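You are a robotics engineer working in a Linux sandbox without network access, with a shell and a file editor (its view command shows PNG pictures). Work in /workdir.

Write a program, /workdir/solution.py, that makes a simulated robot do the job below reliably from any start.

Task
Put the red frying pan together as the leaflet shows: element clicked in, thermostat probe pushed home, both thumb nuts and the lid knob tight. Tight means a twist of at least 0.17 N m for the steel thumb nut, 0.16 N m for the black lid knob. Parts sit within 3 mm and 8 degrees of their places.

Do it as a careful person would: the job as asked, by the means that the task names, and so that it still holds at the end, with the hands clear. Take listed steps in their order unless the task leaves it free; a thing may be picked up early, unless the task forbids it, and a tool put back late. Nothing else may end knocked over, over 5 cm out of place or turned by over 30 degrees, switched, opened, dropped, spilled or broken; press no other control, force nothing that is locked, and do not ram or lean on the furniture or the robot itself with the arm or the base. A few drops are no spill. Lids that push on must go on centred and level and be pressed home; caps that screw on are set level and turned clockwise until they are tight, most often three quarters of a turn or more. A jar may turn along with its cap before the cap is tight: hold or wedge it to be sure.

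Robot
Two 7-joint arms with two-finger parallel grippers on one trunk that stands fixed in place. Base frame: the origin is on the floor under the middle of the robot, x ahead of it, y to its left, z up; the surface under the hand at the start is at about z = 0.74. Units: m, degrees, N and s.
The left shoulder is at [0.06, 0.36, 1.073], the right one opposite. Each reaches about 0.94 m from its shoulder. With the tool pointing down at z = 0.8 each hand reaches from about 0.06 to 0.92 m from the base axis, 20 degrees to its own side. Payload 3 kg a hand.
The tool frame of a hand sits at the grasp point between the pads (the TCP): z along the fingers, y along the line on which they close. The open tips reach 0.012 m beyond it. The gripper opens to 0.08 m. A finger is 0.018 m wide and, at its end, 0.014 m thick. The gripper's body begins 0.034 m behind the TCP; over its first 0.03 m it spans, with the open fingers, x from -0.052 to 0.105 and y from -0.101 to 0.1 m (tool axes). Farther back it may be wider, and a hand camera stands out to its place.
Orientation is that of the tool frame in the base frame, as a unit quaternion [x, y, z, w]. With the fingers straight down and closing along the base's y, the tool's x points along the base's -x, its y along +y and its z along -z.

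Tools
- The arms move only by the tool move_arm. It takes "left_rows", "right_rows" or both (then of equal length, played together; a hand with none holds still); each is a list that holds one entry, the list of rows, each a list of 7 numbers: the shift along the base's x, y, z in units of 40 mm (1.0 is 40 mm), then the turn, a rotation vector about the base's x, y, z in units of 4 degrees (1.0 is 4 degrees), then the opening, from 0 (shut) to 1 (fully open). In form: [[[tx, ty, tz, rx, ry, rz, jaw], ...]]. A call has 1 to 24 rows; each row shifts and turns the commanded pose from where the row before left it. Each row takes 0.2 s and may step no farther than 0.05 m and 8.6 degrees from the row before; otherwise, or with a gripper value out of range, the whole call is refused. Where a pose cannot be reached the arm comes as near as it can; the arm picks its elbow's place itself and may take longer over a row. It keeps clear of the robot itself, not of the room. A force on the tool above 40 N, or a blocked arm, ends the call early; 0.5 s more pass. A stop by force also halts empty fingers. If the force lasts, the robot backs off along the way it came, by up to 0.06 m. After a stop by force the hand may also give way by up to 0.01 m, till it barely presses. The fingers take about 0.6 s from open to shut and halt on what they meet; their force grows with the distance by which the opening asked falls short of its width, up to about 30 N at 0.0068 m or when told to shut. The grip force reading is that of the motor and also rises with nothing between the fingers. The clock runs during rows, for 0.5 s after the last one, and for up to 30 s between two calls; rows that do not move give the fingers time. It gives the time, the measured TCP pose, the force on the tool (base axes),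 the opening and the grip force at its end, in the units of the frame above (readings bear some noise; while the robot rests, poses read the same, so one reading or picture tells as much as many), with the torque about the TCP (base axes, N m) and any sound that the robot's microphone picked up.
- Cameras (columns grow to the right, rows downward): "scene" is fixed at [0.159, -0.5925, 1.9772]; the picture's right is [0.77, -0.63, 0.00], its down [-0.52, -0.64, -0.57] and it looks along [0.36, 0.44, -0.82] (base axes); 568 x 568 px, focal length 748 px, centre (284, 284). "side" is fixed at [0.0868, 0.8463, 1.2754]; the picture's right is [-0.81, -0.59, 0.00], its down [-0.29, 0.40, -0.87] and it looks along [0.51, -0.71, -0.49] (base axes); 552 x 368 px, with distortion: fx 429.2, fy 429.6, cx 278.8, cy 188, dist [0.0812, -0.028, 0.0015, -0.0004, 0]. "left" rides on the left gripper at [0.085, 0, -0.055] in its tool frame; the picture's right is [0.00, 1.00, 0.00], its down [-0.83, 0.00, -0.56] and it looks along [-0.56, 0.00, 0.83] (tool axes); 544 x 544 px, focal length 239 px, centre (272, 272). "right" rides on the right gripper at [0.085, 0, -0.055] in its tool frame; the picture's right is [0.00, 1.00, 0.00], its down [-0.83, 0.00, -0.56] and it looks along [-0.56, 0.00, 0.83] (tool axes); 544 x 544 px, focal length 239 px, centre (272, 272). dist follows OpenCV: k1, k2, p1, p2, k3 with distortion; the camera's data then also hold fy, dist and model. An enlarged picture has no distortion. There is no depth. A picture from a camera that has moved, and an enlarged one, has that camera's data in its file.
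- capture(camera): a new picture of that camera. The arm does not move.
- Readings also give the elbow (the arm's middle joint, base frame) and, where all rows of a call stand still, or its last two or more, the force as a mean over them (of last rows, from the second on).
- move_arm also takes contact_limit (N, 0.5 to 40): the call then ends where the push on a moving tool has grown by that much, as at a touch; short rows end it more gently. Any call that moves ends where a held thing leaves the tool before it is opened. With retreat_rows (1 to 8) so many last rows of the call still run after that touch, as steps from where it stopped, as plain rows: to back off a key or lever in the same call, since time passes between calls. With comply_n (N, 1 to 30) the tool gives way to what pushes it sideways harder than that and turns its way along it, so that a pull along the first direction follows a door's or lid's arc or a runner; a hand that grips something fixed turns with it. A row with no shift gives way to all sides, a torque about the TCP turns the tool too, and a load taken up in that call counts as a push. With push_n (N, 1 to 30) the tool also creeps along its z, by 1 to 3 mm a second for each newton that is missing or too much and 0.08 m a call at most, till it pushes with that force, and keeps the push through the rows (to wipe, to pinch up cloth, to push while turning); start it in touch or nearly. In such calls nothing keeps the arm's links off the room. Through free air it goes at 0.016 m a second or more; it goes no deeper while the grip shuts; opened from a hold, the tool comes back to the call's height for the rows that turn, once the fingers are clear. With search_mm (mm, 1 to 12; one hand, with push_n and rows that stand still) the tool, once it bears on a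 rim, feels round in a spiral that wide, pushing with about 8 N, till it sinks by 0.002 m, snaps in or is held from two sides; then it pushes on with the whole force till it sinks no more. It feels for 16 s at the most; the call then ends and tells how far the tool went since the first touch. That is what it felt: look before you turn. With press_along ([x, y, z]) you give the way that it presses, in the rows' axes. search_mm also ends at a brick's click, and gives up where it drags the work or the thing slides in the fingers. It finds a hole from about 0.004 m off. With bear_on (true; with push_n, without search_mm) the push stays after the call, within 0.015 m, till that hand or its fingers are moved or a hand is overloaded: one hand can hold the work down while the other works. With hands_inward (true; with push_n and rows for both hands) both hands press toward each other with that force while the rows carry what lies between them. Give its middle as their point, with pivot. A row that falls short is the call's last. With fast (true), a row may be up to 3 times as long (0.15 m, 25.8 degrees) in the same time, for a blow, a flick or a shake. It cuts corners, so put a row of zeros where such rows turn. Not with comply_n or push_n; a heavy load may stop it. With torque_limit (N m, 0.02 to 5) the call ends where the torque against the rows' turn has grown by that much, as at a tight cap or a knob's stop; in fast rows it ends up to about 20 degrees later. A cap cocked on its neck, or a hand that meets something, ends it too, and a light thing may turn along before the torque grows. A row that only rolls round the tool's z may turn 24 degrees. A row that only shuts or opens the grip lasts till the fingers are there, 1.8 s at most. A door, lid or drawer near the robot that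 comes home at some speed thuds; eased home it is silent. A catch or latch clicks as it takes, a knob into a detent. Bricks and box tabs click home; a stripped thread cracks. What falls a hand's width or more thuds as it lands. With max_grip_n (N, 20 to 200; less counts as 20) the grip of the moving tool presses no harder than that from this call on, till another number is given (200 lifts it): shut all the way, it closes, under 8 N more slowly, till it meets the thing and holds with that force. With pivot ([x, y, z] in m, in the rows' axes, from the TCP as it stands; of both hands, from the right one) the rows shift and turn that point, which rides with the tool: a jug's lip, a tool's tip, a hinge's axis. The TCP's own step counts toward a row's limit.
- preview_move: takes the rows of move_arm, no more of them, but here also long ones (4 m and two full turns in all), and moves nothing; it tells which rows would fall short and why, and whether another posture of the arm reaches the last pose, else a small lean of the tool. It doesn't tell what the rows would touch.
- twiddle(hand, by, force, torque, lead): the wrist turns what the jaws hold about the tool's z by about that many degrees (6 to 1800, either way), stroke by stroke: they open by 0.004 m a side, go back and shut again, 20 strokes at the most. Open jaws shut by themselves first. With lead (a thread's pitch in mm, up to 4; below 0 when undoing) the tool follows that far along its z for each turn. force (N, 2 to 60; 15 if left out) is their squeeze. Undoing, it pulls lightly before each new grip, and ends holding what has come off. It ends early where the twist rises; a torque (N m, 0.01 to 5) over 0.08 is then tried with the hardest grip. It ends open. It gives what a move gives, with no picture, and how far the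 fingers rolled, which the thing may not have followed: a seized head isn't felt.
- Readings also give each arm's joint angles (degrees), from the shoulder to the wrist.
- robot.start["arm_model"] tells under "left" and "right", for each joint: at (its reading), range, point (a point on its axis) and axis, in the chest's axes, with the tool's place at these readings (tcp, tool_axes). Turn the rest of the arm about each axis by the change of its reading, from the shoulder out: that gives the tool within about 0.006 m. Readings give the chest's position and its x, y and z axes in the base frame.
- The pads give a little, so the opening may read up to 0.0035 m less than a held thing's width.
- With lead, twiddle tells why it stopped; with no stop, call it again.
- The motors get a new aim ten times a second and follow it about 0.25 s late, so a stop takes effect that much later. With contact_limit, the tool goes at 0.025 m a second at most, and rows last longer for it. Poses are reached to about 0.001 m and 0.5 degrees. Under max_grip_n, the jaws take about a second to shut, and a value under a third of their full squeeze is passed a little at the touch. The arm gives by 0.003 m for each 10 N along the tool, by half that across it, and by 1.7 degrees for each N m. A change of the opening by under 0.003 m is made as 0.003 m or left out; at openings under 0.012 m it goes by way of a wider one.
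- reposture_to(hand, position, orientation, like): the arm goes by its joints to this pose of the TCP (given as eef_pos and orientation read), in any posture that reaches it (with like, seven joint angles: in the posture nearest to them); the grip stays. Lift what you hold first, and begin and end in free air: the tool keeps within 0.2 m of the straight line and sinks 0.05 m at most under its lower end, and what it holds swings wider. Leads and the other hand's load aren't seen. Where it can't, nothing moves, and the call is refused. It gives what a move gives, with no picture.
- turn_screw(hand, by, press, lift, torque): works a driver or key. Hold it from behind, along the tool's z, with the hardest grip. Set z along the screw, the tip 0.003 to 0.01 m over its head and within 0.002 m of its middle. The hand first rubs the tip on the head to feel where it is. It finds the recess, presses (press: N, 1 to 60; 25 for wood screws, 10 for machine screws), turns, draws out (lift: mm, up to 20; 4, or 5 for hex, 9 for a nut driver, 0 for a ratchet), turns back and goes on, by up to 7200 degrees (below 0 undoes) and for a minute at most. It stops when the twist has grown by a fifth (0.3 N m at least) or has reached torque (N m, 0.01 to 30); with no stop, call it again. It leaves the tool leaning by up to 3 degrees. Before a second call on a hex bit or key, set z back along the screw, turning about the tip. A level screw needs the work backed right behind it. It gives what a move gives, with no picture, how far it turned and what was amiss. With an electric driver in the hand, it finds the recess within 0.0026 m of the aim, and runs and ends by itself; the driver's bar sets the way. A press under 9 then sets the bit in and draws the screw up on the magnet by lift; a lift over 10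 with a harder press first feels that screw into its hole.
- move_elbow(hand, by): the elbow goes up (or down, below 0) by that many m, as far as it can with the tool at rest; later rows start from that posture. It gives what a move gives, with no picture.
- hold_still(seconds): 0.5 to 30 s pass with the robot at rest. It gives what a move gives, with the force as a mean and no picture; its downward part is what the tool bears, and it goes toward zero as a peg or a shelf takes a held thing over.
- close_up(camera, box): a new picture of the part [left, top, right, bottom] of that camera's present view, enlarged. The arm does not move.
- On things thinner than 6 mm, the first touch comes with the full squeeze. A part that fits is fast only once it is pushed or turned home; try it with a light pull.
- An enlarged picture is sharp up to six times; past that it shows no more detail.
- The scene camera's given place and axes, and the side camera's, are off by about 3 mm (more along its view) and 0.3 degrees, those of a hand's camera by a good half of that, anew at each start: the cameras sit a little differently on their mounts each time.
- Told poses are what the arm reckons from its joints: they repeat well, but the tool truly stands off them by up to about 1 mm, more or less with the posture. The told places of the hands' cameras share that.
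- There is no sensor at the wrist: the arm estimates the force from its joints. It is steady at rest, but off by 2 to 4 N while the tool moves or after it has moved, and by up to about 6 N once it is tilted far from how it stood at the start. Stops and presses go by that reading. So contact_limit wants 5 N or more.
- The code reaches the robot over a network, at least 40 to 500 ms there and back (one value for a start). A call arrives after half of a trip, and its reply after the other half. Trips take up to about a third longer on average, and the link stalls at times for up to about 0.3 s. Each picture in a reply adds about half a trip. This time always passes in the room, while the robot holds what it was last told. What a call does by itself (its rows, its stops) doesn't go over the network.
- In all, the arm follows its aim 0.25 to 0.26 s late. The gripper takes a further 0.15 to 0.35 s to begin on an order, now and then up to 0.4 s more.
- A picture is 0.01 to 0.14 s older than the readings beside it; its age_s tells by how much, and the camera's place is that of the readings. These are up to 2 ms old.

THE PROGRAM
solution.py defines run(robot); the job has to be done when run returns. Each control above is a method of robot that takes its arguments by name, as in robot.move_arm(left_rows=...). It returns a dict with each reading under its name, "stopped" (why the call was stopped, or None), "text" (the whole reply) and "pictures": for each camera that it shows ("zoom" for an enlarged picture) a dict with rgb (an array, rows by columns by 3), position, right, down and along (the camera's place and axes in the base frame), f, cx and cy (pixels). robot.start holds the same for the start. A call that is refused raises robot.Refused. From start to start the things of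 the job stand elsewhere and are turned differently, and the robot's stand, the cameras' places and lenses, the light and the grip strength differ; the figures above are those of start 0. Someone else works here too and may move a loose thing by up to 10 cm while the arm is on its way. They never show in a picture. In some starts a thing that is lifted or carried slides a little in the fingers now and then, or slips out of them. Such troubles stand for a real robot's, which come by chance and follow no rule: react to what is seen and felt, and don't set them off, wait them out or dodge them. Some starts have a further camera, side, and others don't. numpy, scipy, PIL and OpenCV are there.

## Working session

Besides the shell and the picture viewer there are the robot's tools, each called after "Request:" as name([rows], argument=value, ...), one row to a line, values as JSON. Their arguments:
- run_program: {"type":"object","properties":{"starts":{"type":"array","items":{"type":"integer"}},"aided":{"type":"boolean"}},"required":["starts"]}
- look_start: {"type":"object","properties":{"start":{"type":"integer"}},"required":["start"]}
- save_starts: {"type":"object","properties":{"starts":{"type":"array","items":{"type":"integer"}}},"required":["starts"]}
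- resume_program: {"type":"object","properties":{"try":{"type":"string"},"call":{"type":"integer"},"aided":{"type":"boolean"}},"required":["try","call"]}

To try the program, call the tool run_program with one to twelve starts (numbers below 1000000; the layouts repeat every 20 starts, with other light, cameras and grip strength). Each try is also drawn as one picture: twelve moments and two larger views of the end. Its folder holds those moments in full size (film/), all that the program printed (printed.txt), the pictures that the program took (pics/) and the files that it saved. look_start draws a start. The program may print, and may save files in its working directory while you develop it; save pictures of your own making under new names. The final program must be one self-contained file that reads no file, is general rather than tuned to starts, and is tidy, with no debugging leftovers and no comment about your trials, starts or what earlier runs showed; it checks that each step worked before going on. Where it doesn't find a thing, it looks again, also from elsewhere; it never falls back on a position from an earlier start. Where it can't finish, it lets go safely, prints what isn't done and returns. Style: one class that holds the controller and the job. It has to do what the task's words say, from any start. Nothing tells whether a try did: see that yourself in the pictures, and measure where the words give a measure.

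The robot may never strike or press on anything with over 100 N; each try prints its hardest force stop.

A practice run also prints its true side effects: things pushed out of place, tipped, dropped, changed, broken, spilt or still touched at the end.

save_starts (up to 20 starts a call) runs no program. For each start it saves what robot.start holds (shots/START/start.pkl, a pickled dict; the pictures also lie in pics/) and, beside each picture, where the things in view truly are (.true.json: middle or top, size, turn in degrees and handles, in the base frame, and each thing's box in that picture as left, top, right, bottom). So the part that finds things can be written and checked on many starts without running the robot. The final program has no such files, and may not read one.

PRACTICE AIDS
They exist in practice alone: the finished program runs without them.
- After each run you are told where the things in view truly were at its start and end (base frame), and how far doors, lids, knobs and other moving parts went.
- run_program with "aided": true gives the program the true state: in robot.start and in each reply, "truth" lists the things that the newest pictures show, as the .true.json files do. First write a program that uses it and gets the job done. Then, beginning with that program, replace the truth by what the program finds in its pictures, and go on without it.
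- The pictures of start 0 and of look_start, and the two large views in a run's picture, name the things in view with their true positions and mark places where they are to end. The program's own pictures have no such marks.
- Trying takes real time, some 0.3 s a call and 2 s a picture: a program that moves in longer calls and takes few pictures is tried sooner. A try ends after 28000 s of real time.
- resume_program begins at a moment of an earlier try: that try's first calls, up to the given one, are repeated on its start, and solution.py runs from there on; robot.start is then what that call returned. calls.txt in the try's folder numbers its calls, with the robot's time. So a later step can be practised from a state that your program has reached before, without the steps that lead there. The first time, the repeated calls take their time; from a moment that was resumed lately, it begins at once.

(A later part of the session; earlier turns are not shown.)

```bash
cd /workdir; ls; ls dev src runs; wc -l src/*; cat src/a_head.py
```

```text
dev
pics
runs
shots
solution.py
src
src_old
start0
dev:
base.py
build.py
cal.py
cal2.py
calout.pkl
clear2.py
d1.py
d2.py
d3.py
d4.py
dims.py
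fit.py
full.py
geo.py
layouts.py
m1.py
mont.py
offline.py
t1.py
t_cal.py
t_cal2.py
t_plan.py
t_survey.py
x1.py
x10.py
x11.py
x2.py
x3.py
x4.py
x5.py
x6.py
x7.py
x8.py
x9.py
x_common.py

runs:
002_start0
003_start9
004_start9
005_start11
005_start12
005_start17
005_start5
006_start9
007_start20
007_start21
007_start22
007_start23
007_start24
007_start25
007_start26
007_start27
007_start28
007_start29
008_start30
008_start31
008_start32
008_start33
008_start34
008_start35
008_start36
008_start37
008_start38
008_start39
009_start9
010_start9
011_start9
012_start9
013_start9
014_start9
015_start9
016_start9
017_start9
018_start9
019_start9
020_start9
021_start9
022_start9
023_start9
024_start9
025_start9
026_start9
027_start0
028_start9

src:
a_head.py
b_arm.py
c_vision.py
d_plan.py
e_job.py
f_run.py
  461 src/a_head.py
  127 src/b_arm.py
  263 src/c_vision.py
  233 src/d_plan.py
  378 src/e_job.py
    4 src/f_run.py
 1466 total
"""Puts the red frying pan together with two arms. Lengths are in mm, angles in degrees.

Each part is found in the hand cameras by its outline, measured again once it is in the
fingers, set in place by touch and checked before the next step of the leaflet begins.
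"""
from functools import lru_cache
from itertools import product
from types import SimpleNamespace

import cv2
import numpy as np
from scipy.spatial import ConvexHull
from scipy.spatial.transform import Rotation

HANDS = ("left", "right")
SIDE = {"left": 1.0, "right": -1.0}
TABLE = 740.0
TRAY_FLOOR = 4.0
FINGERTIP = 12.0
FULL_OPENING = 80.0
SHOULDER = {hand: np.array([60.0, 360.0 * SIDE[hand], 1073.0]) for hand in HANDS}


class Setback(Exception):
    """Something went amiss that a new look and another try may mend."""


# ---------------------------------------------------------------- geometry

def frame(x=0.0, y=0.0, z=0.0, yaw=0.0):
    """A level 4x4 pose."""
    pose = turned([0.0, 0.0, yaw])
    pose[:3, 3] = x, y, z
    return pose


def turned(rotation_vector):
    pose = np.eye(4)
    pose[:3, :3] = Rotation.from_rotvec(rotation_vector, degrees=True).as_matrix()
    return pose


def inverse(pose):
    return np.linalg.inv(pose)


def apply(pose, points):
    return np.asarray(points, float) @ pose[:3, :3].T + pose[:3, 3]


def shifted(pose, shift):
    """The pose moved along the base axes."""
    return frame(*shift) @ pose


def raised(pose, rise):
    return shifted(pose, (0.0, 0.0, rise))


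def rotation_between(start, end):
    return Rotation.from_matrix(end[:3, :3] @ start[:3, :3].T).as_rotvec(degrees=True)


def yaw_of(pose):
    """The turn about the vertical, read from the y axis so that a tool and a part agree."""
    return float(np.degrees(np.arctan2(-pose[0, 1], pose[1, 1])))


def tilt_of(pose):
    return float(np.degrees(np.arccos(min(1.0, abs(pose[2, 2])))))


def levelled(pose):
    return frame(*pose[:3, 3], yaw_of(pose))


def wrap(angle, period=360.0):
    return (angle + period / 2) % period - period / 2


def unit(vectors):
    return vectors / (np.linalg.norm(vectors, axis=-1, keepdims=True) + 1e-12)


def norm(vector):
    return float(np.linalg.norm(vector))


def cheapest(options, extra):
    """Of (cost, option) pairs, the one that costs least with extra(option) added; extra is asked sparingly."""
    best = np.inf, None
    for cost, option in sorted(options, key=lambda entry: entry[0]):
        if cost >= best[0]:
            break
        cost += extra(option)
        if cost < best[0]:
            best = cost, option
    return best


DOWN = turned([0.0, 180.0, 0.0])
CAMERA_MOUNT = frame(85.0, 0.0, -55.0) @ turned([0.0, -34.22, 0.0]) @ frame(yaw=90.0)
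CAMERA_F, CAMERA_SIZE = 239.4, 544
PARKING = {hand: frame(300.0, 520.0 * SIDE[hand], 1120.0) @ DOWN for hand in HANDS}
SURVEY_PLACES = {"left": ((485.0, 350.0), (725.0, 350.0), (690.0, 90.0)),
                 "right": ((485.0, -200.0), (725.0, -200.0), (515.0, 60.0))}
SURVEY_SHIFTS = ((0.0, 0.0), (-70.0, 70.0), (-20.0, -80.0))


# ---------------------------------------------------------------- shapes of the parts
# An edge is a table of samples: place, direction, the change of colour across it from its left
# to its right (for a closed outline: from inside to outside), and the radius if it is a rod's flank.

LIGHTER = np.ones(3) / np.sqrt(3.0)
DARKER = -LIGHTER
REDDER = np.array([1.0, -1.4, 0.4]) / np.sqrt(3.12)
ANY = np.zeros(3)


def line(start, end, change=ANY, spacing=1.5):
    start, end = np.array(start, float), np.array(end, float)
    count = max(3, int(norm(end - start) / spacing))
    places = start + ((np.arange(count) + 0.5) / count)[:, None] * (end - start)
    return np.hstack([places, np.tile(np.r_[unit(end - start), change, 0.0], (count, 1))])


def ring(radius, z, change=ANY, centre=(0.0, 0.0)):
    angles = np.linspace(0.0, 2 * np.pi, int(np.clip(4 * radius, 24, 200)), endpoint=False)
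    cos, sin, zero = np.cos(angles), np.sin(angles), np.zeros(len(angles))
    return np.c_[centre[0] + radius * cos, centre[1] + radius * sin, zero + z,
                 -sin, cos, zero, np.tile(change, (len(angles), 1)), zero]


def rectangle(x0, x1, y0, y1, z, change=ANY, corner=0.7, spacing=1.5):
    return np.vstack([line((x0 + corner, y0, z), (x1 - corner, y0, z), change, spacing),
                      line((x1, y0 + corner, z), (x1, y1 - corner, z), change, spacing),
                      line((x1 - corner, y1, z), (x0 + corner, y1, z), change, spacing),
                      line((x0, y1 - corner, z), (x0, y0 + corner, z), change, spacing)])


def rod(axis, radius):
    """Both flanks of a round rod along the given edge."""
    flank = np.c_[axis[:, :9], np.full(len(axis), radius)]
    return np.vstack([flank, flank * [1, 1, 1, -1, -1, -1, 1, 1, 1, 1]])


def moved(edges, pose):
    return np.c_[apply(pose, edges[:, :3]), edges[:, 3:6] @ pose[:3, :3].T, edges[:, 6:]]


def both_ends(edges):
    return np.vstack([edges, moved(edges, frame(yaw=180.0))])


def block(x0, x1, y0, y1, z0, z1, fillet=0.0):
    """The corners of a box, with rounded edges if asked."""
    corners = np.array([[x, y, z] for x in (x0 + fillet, x1 - fillet) for y in (y0 + fillet, y1 - fillet)
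                        for z in (z0 + fillet, z1 - fillet)])
    if not fillet:
        return corners
    ball = unit(np.mgrid[-2:3, -2:3, -2:3].reshape(3, -1).T.astype(float))
    points = (corners[:, None] + fillet * ball).reshape(-1, 3)
    return points[ConvexHull(points).vertices]


def lathe(profile, centre=(0.0, 0.0)):
    """The corners of a turned body, from (radius, height) pairs."""
    angles = np.linspace(0.0, 2 * np.pi, 48, endpoint=False)
    return np.array([[centre[0] + radius * np.cos(angle), centre[1] + radius * np.sin(angle), z]
                     for radius, z in profile for angle in angles])


def disc(inner, outer, z, centre=(0.0, 0.0)):
    points = patch(-outer, outer, -outer, outer, z)
    radii = np.hypot(points[:, 0], points[:, 1])
    return points[(radii >= inner) & (radii <= outer)] + [*centre, 0.0]


def patch(x0, x1, y0, y1, z):
    x, y = np.meshgrid(np.linspace(x0, x1, int((x1 - x0) / 1.5) + 2), np.linspace(y0, y1, int((y1 - y0) / 1.5) + 2))
    return np.c_[x.ravel(), y.ravel(), np.full(x.size, float(z))]


def mirrored(points):
    return np.vstack([points, points * [-1.0, 1.0, 1.0]])


def shape(edges, solids=(), screens=(), sketch=(), period=0.0, middle=(0.0, 0.0, 0.0), radius=20.0, grid=2.0,
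          least=0.6, outline=LIGHTER, well=None, yaws=None):
    """What a thing looks like.

    edges are fixed on it; solids are convex bodies whose silhouettes count as edges, with the
    change of colour given by outline; screens only hide edges; well is a ring at the bottom of
    a round hollow, with the radius and height of the brim that hides part of it. sketch lists
    (channel, weight, samples) for the coarse search, which tries the given yaws or a whole
    period, the turn after which the thing looks the same (0: round). least is the share of the
    edges that a picture has to bear out.
    """
    faces = [np.unique(ConvexHull(body).equations.round(4), axis=0) for body in (*solids, *screens)]
    if yaws is None:
        yaws = np.linspace(0.0, period, max(1, int(np.radians(period) * radius / (3.0 * grid))), endpoint=False)
    return SimpleNamespace(edges=np.vstack([np.zeros((0, 10)), *edges]), solids=solids, faces=faces, sketch=sketch,
                           period=period, middle=np.array(middle, float), radius=radius, grid=grid, least=least,
                           outline=outline, well=well, yaws=yaws)


def path(corners, z, change=ANY):
    return np.vstack([line((*start, z), (*end, z), change) for start, end in zip(corners, corners[1:])])


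STUD_X = 112.0
LEAFLET_SLOPE = 0.364
SOCKET_EDGES = [rectangle(-13.1, 13.1, -13.1, 13.1, 43, DARKER), rectangle(-8.4, 8.4, -5.4, 5.4, 43, LIGHTER)]
STAND_BODY = lathe([(92, 24), (92, 65)])
TONGUE = block(-24, 24, -169, -86, 20, 26, 1.5)
PORT = block(-20, 20, -118, -92, 26, 55)
PAN_RIM = [ring(82.9, 45, LIGHTER), ring(86.0, 45, -REDDER)]
PAN_FLOOR = ring(78.6, 4.2, DARKER), 82.9, 45
PAN_BODY = lathe([(81.5, 0.3), (86, 45)])
LUG_EDGES = path([(92, -13.7), (124.9, -13.7), (124.9, 13.7), (92, 13.7)], 25.7)
STUD_FLANKS = rod(line((STUD_X, 0, 30), (STUD_X, 0, 53)), 2.9)
HANDLE_LOOP = path([(19, -21), (32.7, -21), (38.4, -19.5), (42.5, -15.3), (44, -9.7),
                    (44, 9.7), (42.5, 15.3), (38.4, 19.5), (32.7, 21), (19, 21)], 7, LIGHTER)
HANDLE_BLOCK = block(-16, 16, -20, 20, 6, 24)
LID_HUB = lathe([(13.9, 23.7), (13.9, 39.4), (13.2, 40.1)])
KNOB_HEAD = lathe([(19, 14.2), (20, 15.2), (20, 24.1), (19.5, 25.8), (18.3, 27.0), (16.6, 27.5)])
PROBE_BODY = block(-21.8, 21.8, -25.9, 25.9, 0.5, 26, 4.7)
PROBE_DIAL = lathe([(17, 27), (17, 34.6)])

SHAPES = {
    "tray": shape([rectangle(-135, 135, -175, 175, 12, ANY, 18.0, 8.0)],
                  sketch=[("pale", 0.5, rectangle(-129, 129, -169, 169, 10, spacing=3.0)),
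                          ("pale", -0.5, rectangle(-143, 143, -183, 183, 10, spacing=3.0))],
                  period=180.0, radius=225.0, grid=4.0, least=0.7),
    "leaflet": shape([line((-210, 0, 0.5), (210, 0, 0.5), ANY, 6.0),
                      *[line((x, 0, 0), (x, 150 * LEAFLET_SLOPE, 150), ANY, 4.0) for x in (-210, 210)]],
                     sketch=[("pale", -0.3, patch(-200, 200, -20, -10, 0)), ("pale", 0.3, patch(-200, 200, 5, 9, 20)),
                             ("pale", 0.2, mirrored(patch(190, 204, 13, 17, 40))),
                             ("pale", -0.2, mirrored(patch(218, 232, 0, 4, 5)))],
                     period=360.0, radius=235.0, grid=5.0, least=0.3, yaws=np.arange(-135.0, -44.0, 3.0)),
    "stand": shape([*SOCKET_EDGES, ring(74, 57, LIGHTER)], [STAND_BODY, TONGUE], (),
                   [("dark", 0.25, disc(76, 90, 62)), ("dark", -0.25, disc(108, 116, 45)),
                    ("dark", 0.25, patch(-20, 20, -165, -125, 26)),
                    ("dark", -0.25, mirrored(patch(30, 40, -165, -125, 26))),
                    ("dark", -0.15, rectangle(-11, 11, -10, 10, 43))],
                   360.0, (0, -35, 45), 135.0, 3.0),
    "socket": shape(SOCKET_EDGES, period=180.0, middle=(0, 0, 43), radius=22.0, least=0.7),
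    "port": shape([], [TONGUE, PORT], [STAND_BODY], period=360.0, middle=(0, -138, 26), radius=45.0, least=0.5),
    "dish": shape([ring(66.0, 17), ring(62.9, 17), ring(19.5, 3)], well=(ring(57.2, 3), 62.9, 17),
                  sketch=[("edge", 0.4, ring(64, 17)), ("edge", 0.3, ring(57, 3)), ("edge", 0.3, ring(19.5, 3))],
                  middle=(0, 0, 10), radius=70.0),
    "element": shape([rectangle(-12.9, 12.9, -9.85, 9.85, 22), rod(ring(43.9, 16, LIGHTER), 3.6),
                      both_ends(rod(line((15, 0, 16), (39, 0, 16), LIGHTER), 3.05))],
                     screens=[block(-13, 13, -10, 10, 11, 22)],
                     sketch=[("dark", 0.3, disc(42, 46, 16)), ("dark", -0.15, disc(52, 56, 16)),
                             ("dark", -0.15, disc(31, 36, 16)), ("dark", 0.2, mirrored(patch(17, 40, -1, 1, 16))),
                             ("dark", -0.2, patch(-10, 10, -8, 8, 22))],
                     period=180.0, middle=(0, 0, 16), radius=50.0, least=0.7),
    "pan": shape([*PAN_RIM, both_ends(LUG_EDGES), both_ends(STUD_FLANKS)], [PAN_BODY], outline=-REDDER, well=PAN_FLOOR,
                 sketch=[("red", 0.4, disc(83, 86, 45)), ("dark", 0.15, disc(70, 80, 45)),
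                         ("red", -0.15, disc(70, 80, 45)), ("edge", 0.3, both_ends(LUG_EDGES))],
                 period=180.0, middle=(0, 0, 40), radius=130.0, grid=3.0),
    "rim": shape(PAN_RIM, middle=(0, 0, 45), radius=90.0),
    "lug": shape([LUG_EDGES, STUD_FLANKS, ring(2.6, 55.6, centre=(STUD_X, 0))], screens=[PAN_BODY], period=360.0,
                 middle=(STUD_X, 0, 38), radius=26.0),
    "stud": shape([rod(line((0, 0, -10), (0, 0, -2), spacing=0.5), 2.9), ring(2.6, -0.4)], middle=(0, 0, -4)),
    "handle": shape([ring(3.8, 24, LIGHTER), rectangle(-16, 16, -20, 20, 24), rod(HANDLE_LOOP, 5.95)],
                    screens=[HANDLE_BLOCK],
                    sketch=[("dark", 0.25, patch(-13, 13, -17, 17, 24)), ("dark", 0.25, HANDLE_LOOP),
                            ("dark", -0.25, patch(25, 34, -10, 10, 7)),
                            ("dark", -0.25, rectangle(-25, 57, -34, 34, 10, corner=8.0))],
                    period=360.0, middle=(17, 0, 15), radius=42.0),
    "nut": shape([ring(11.6, 14), ring(3.3, 14, LIGHTER)],
                 sketch=[("light", 0.3, disc(6, 9.5, 14)), ("light", -0.3, disc(0, 2, 14)), ("edge", 0.7, ring(12, 14)),
                         ("warm", -0.15, disc(5, 10, 14)), ("warm", 0.15, disc(16, 20, 14))],
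                 middle=(0, 0, 10), radius=16.0, grid=1.0, least=0.7),
    "lid": shape([ring(86.2, 10.5), ring(77.0, 10.5)], [LID_HUB], (),
                 [("edge", 0.25, ring(86, 10.5)), ("edge", 0.25, ring(77, 10.5)),
                  ("dark", 0.25, disc(5, 12, 38)), ("dark", -0.25, disc(26, 40, 30))],
                 middle=(0, 0, 20), radius=90.0),
    "knob": shape([], [KNOB_HEAD, lathe([(11.9, 0), (11.9, 14)])], (),
                  [("dark", 0.5, disc(0, 18, 22)), ("dark", -0.5, disc(25, 29, 22))],
                  middle=(0, 0, 18), radius=25.0, least=0.7),
    "probe": shape([ring(17, 34.6), rod(line((0, 29, 14), (0, 47, 14)), 4.0)], [PROBE_BODY, PROBE_DIAL], (),
                   [("cold", 0.5, patch(-18, 18, -22, 22, 24)), ("cold", -0.5, rectangle(-29, 29, -33, 33, 15, corner=2.0)),
                    ("edge", 0.3, rectangle(-21.8, 21.8, -25.9, 25.9, 18, corner=4.0)),
                    ("edge", 0.2, np.vstack([line((x, 30, 14), (x, 46, 14)) for x in (-4.0, 4.0)]))],
                   360.0, (0, 8, 20), 45.0, least=0.55),
}

# Seams of the finger pad on the tool's +y side at full opening; they locate the camera on its mount.
PAD_EDGES = np.vstack([line((8.6, 49.5, -5.0), (8.6, 49.5, 7.5), LIGHTER, 0.6),
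                       line((-7.0, 48.3, -6.0), (7.0, 48.3, -6.0), LIGHTER, 0.6),
                       line((8.6, 47.0, 9.4), (8.6, 41.0, 9.4), LIGHTER, 0.6)])


# ---------------------------------------------------------------- the room that things and hands take up

def prism(x0, x1, y0, y1, top, corner=0.0, wall=np.inf):
    """An upright body with all the room below it: a rounded rectangle, hollow if it has a wall."""
    return [(x0 + x1) / 2, (y0 + y1) / 2, (x1 - x0) / 2, (y1 - y0) / 2, top, corner, wall]


def drum(radius, top, wall=np.inf, x=0.0):
    return prism(x - radius, x + radius, -radius, radius, top, radius, wall)


BULK = {kind: np.array(prisms) for kind, prisms in {
    "tray": [prism(-135, 135, -175, 175, 12, 18, 6)],
    "leaflet": [prism(-220, 220, LEAFLET_SLOPE * z - 8, 193, z + 15) for z in range(0, 265, 15)],
    "stand": [drum(93, 65, 7.4), drum(86, 57, 12), drum(75, 30), prism(-13, 13, -13, 13, 43),
              prism(-24, 24, -169, -86, 26), prism(-20, 20, -118, -92, 55),
              prism(86, 97, -25, 25, 85), prism(-97, -86, -25, 25, 85)],
    "dish": [drum(66, 17, 6), drum(62, 3)],
    "element": [drum(47.5, 20, 7.5), prism(-44, 44, -3, 3, 19), prism(-13, 13, -10, 10, 22)],
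    "pan": [drum(86, 45, 5), drum(82, 4), prism(84, 125, -14, 14, 26), prism(-125, -84, -14, 14, 26),
            drum(3, 56, x=STUD_X), drum(3, 56, x=-STUD_X)],
    "handle": [prism(-16, 16, -20, 20, 24), prism(10, 50, -27, 27, 13, 10)],
    "nut": [drum(12.5, 14)],
    "lid": [drum(86, 12), drum(70, 18), drum(45, 24), drum(14, 40), drum(3, 52)],
    "knob": [drum(20, 28)],
    "probe": [prism(-22, 22, -26, 26, 26, 4), drum(17, 35), prism(-4, 4, 20, 49, 18)],
}.items()}
HEIGHT = {kind: bulk[:, 4].max() for kind, bulk in BULK.items()}
SPAN = {kind: np.hypot(*(np.abs(bulk[:, :2]) + bulk[:, 2:4]).T).max() for kind, bulk in BULK.items()}


def new_thing(kind, pose):
    """missed is set while the thing isn't where it was last seen."""
    return SimpleNamespace(kind=kind, pose=pose, missed=False)


def distance(kind, points):
    """From each point, given in the thing's own frame, to its bulk; below zero inside."""
    x, y, half_x, half_y, top, corner, wall = BULK[kind].T
    dx, dy = np.abs(points[..., 0:1] - x) - half_x + corner, np.abs(points[..., 1:2] - y) - half_y + corner
    aside = np.hypot(np.maximum(dx, 0.0), np.maximum(dy, 0.0)) + np.minimum(np.maximum(dx, dy), 0.0) - corner
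    aside, above = np.maximum(aside, -aside - wall), points[..., 2:3] - top
    outside = np.hypot(np.maximum(aside, 0.0), np.maximum(above, 0.0))
    return (outside + np.minimum(np.maximum(aside, above), 0.0)).min(axis=-1)


def clearance(points, things, allowance=0.0):
    """The least distance from the points, less their allowance, to the things; 60 at the most."""
    low, high, least = points.min(axis=0) - 60.0, points.max(axis=0) + 60.0, 60.0
    for thing in things:
        place, span = thing.pose[:3, 3], SPAN[thing.kind]
        if (place[:2] + span > low[:2]).all() and (place[:2] - span < high[:2]).all() \
                and place[2] + HEIGHT[thing.kind] > low[2]:
            least = min(least, (distance(thing.kind, apply(inverse(thing.pose), points)) - allowance).min())
    return least


def hides(kind, pose, eye, points):
    """Which of the points the thing hides from the eye."""
    eye, points = apply(inverse(pose), eye), apply(inverse(pose), points)
    hidden = np.zeros(points.shape[:-1], bool)
    for z in np.linspace(0.0, HEIGHT[kind], 8):
        share = (eye[2] - z) / np.maximum(eye[2] - points[..., 2:], 1e-6)
        hidden |= (share[..., 0] < 0.98) & (distance(kind, eye + share * (points - eye)) < 1.5)
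    return hidden


def covers(thing, eye, point):
    """Whether the thing stands at the point or in front of it; a tray doesn't count."""
    below = apply(inverse(thing.pose), point) * [1.0, 1.0, 0.0]
    return thing.kind != "tray" and (distance(thing.kind, below) < 5.0 or hides(thing.kind, thing.pose, eye, point))


def slab(x0, x1, y0, y1, z, spacing):
    xs, ys = (np.linspace(low, high, int((high - low) / spacing) + 2) for low, high in ((x0, x1), (y0, y1)))
    return np.array([[x, y, z] for x in xs for y in ys])


@lru_cache(maxsize=None)
def footprint(kind, margin=0.0):
    """Points that cover the underside of a thing and a margin around it."""
    span = SPAN[kind] + margin
    points = slab(-span, span, -span, span, 0.0, max(3.0, span / 18.0))
    return points[distance(kind, points) <= margin + 1.0]


@lru_cache(maxsize=None)
def hand_points(opening):
    """The hand's underside and corners in the tool frame, with the distance that each point should keep."""
    fingers = np.vstack([slab(-9, 9, opening / 2, opening / 2 + 14 + max(0.0, -0.5 * z), z, 5.0)
                         for z in (FINGERTIP, 0.0, -12.0, -24.0)])
    body = np.vstack([slab(-31, 31, -101, 101, -34, 10.0), slab(-52, -38, -50, 50, -40, 10.0),
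                      slab(38, 110, -16, 16, -46, 9.0), slab(-52, 31, -101, 101, -95, 40.0),
                      slab(75, 110, -16, 16, -88, 40.0), slab(-55, 55, -105, 105, -150, 40.0)])
    return (np.vstack([fingers, fingers * [1.0, -1.0, 1.0], body]),
            np.r_[np.full(2 * len(fingers), 0.5), np.full(len(body), 4.0)])


# ---------------------------------------------------------------- how the parts are held and where they go

def top_grips(tip_heights, yaws=(0.0,), y=0.0):
    """(cost, pose of the tool in the part's frame) for grips from above, upright or leaning."""
    grips = []
    for (rank, tips), yaw, lean in product(enumerate(tip_heights), yaws, (0.0, -14.0, 14.0, -26.0, 26.0)):
        z = tips + FINGERTIP * np.cos(np.radians(lean)) + 9.0 * abs(np.sin(np.radians(lean)))
        grips.append((1.2 * rank + abs(lean) / 10.0, frame(0.0, y, z, yaw) @ turned([0.0, lean, 0.0]) @ DOWN))
    return grips


def part(count, width, opening, grips, lead_in, stations=(np.eye(4),), leeway=2.5, pegged=False):
    """count says how many there are. width is what the jaws read on it, opening what they open to.

    stations are the poses, from its seat, at which the hand holds it; it is let down to the first
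    of them, may touch from lead_in above that on, and has to come within leeway. A pegged part
    has to find a pin or a hole.
    """
    return SimpleNamespace(count=count, width=width, opening=opening, grips=grips, lead_in=lead_in,
                           stations=stations, leeway=leeway, pegged=pegged)


PARTS = {
    "pan": part(1, 3.2, 14, [(0.0, frame(yaw=-40 * way) @ frame(0, -83.2, 32) @ turned([6, 0, 0])
                              @ frame(yaw=90 - 90 * way) @ DOWN) for way in (1, -1)], 8),
    "lid": part(1, 27.5, 42, top_grips([26.0]), 6),
    "dish": part(1, 3.2, 14, [(0.0, frame(0, 64.8, 19) @ turned([-15, 0, 0]) @ frame(yaw=yaw) @ DOWN)
                              for yaw in (0, 180)], 30, [frame(z=12.5) @ turned([9, 0, 0])]),
    "element": part(1, 19.5, 36, top_grips([11.5]), 10, leeway=7.5, pegged=True),
    "handle": part(2, 39.7, 54, top_grips([11.0], (0.0, 180.0)), 30, pegged=True),
    "knob": part(1, 38.0, 54, top_grips([13.0]), 8, [frame(z=3.2)], 3.0, pegged=True),
    "probe": part(1, 43.7, 58, top_grips([9.5], (90.0, -90.0), -5.0), 2, [frame(y=-29.0), frame()]),
    "nut": part(2, 23.7, 36, top_grips([3.0, 9.3]), 6, [frame(z=6.0)], pegged=True),
}
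SCREWS = ("nut", "knob")
PITCH = 1.0


def step(name, kind, base, seat, *marks):
    """A step of the leaflet: the part goes to seat, given in the frame of the earlier part named base.

    The hand takes aim by the marks: (shape, name of the part that bears it, its pose on that part).
    """
    return SimpleNamespace(name=name, kind=kind, base=base, seat=seat, marks=marks)


ENDS = {"first": frame(), "second": frame(yaw=180.0)}
STEPS = [
    step("dish", "dish", "stand", frame(z=30.0), ("socket", "stand", frame())),
    step("element", "element", "stand", frame(z=33.8), ("socket", "stand", frame())),
    step("pan", "pan", "stand", frame(z=58.0), ("element", "element", frame())),
    *[step(f"{end} handle", "handle", "pan", turn @ frame(STUD_X, 0.0, 20.5), ("lug", "pan", turn))
      for end, turn in ENDS.items()],
    *[step(f"{end} nut", "nut", "pan", turn @ frame(STUD_X, 0.0, 44.2), ("handle", f"{end} handle", frame()),
           ("stud", "pan", turn @ frame(STUD_X, 0.0, 56.0))) for end, turn in ENDS.items()],
    step("lid", "lid", "pan", frame(z=39.4), ("rim", "pan", frame())),
    step("knob", "knob", "lid", frame(z=39.6), ("lid", "lid", frame())),
    step("probe", "probe", "stand", frame(0.0, -143.7, 26.6), ("port", "stand", frame())),
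]


def assembled(stand_pose):
    """The stand and the parts in their seats, by the name of their step."""
    whole = {"stand": new_thing("stand", stand_pose)}
    for each in STEPS:
        whole[each.name] = new_thing(each.kind, whole[each.base].pose @ each.seat)
    return whole
```

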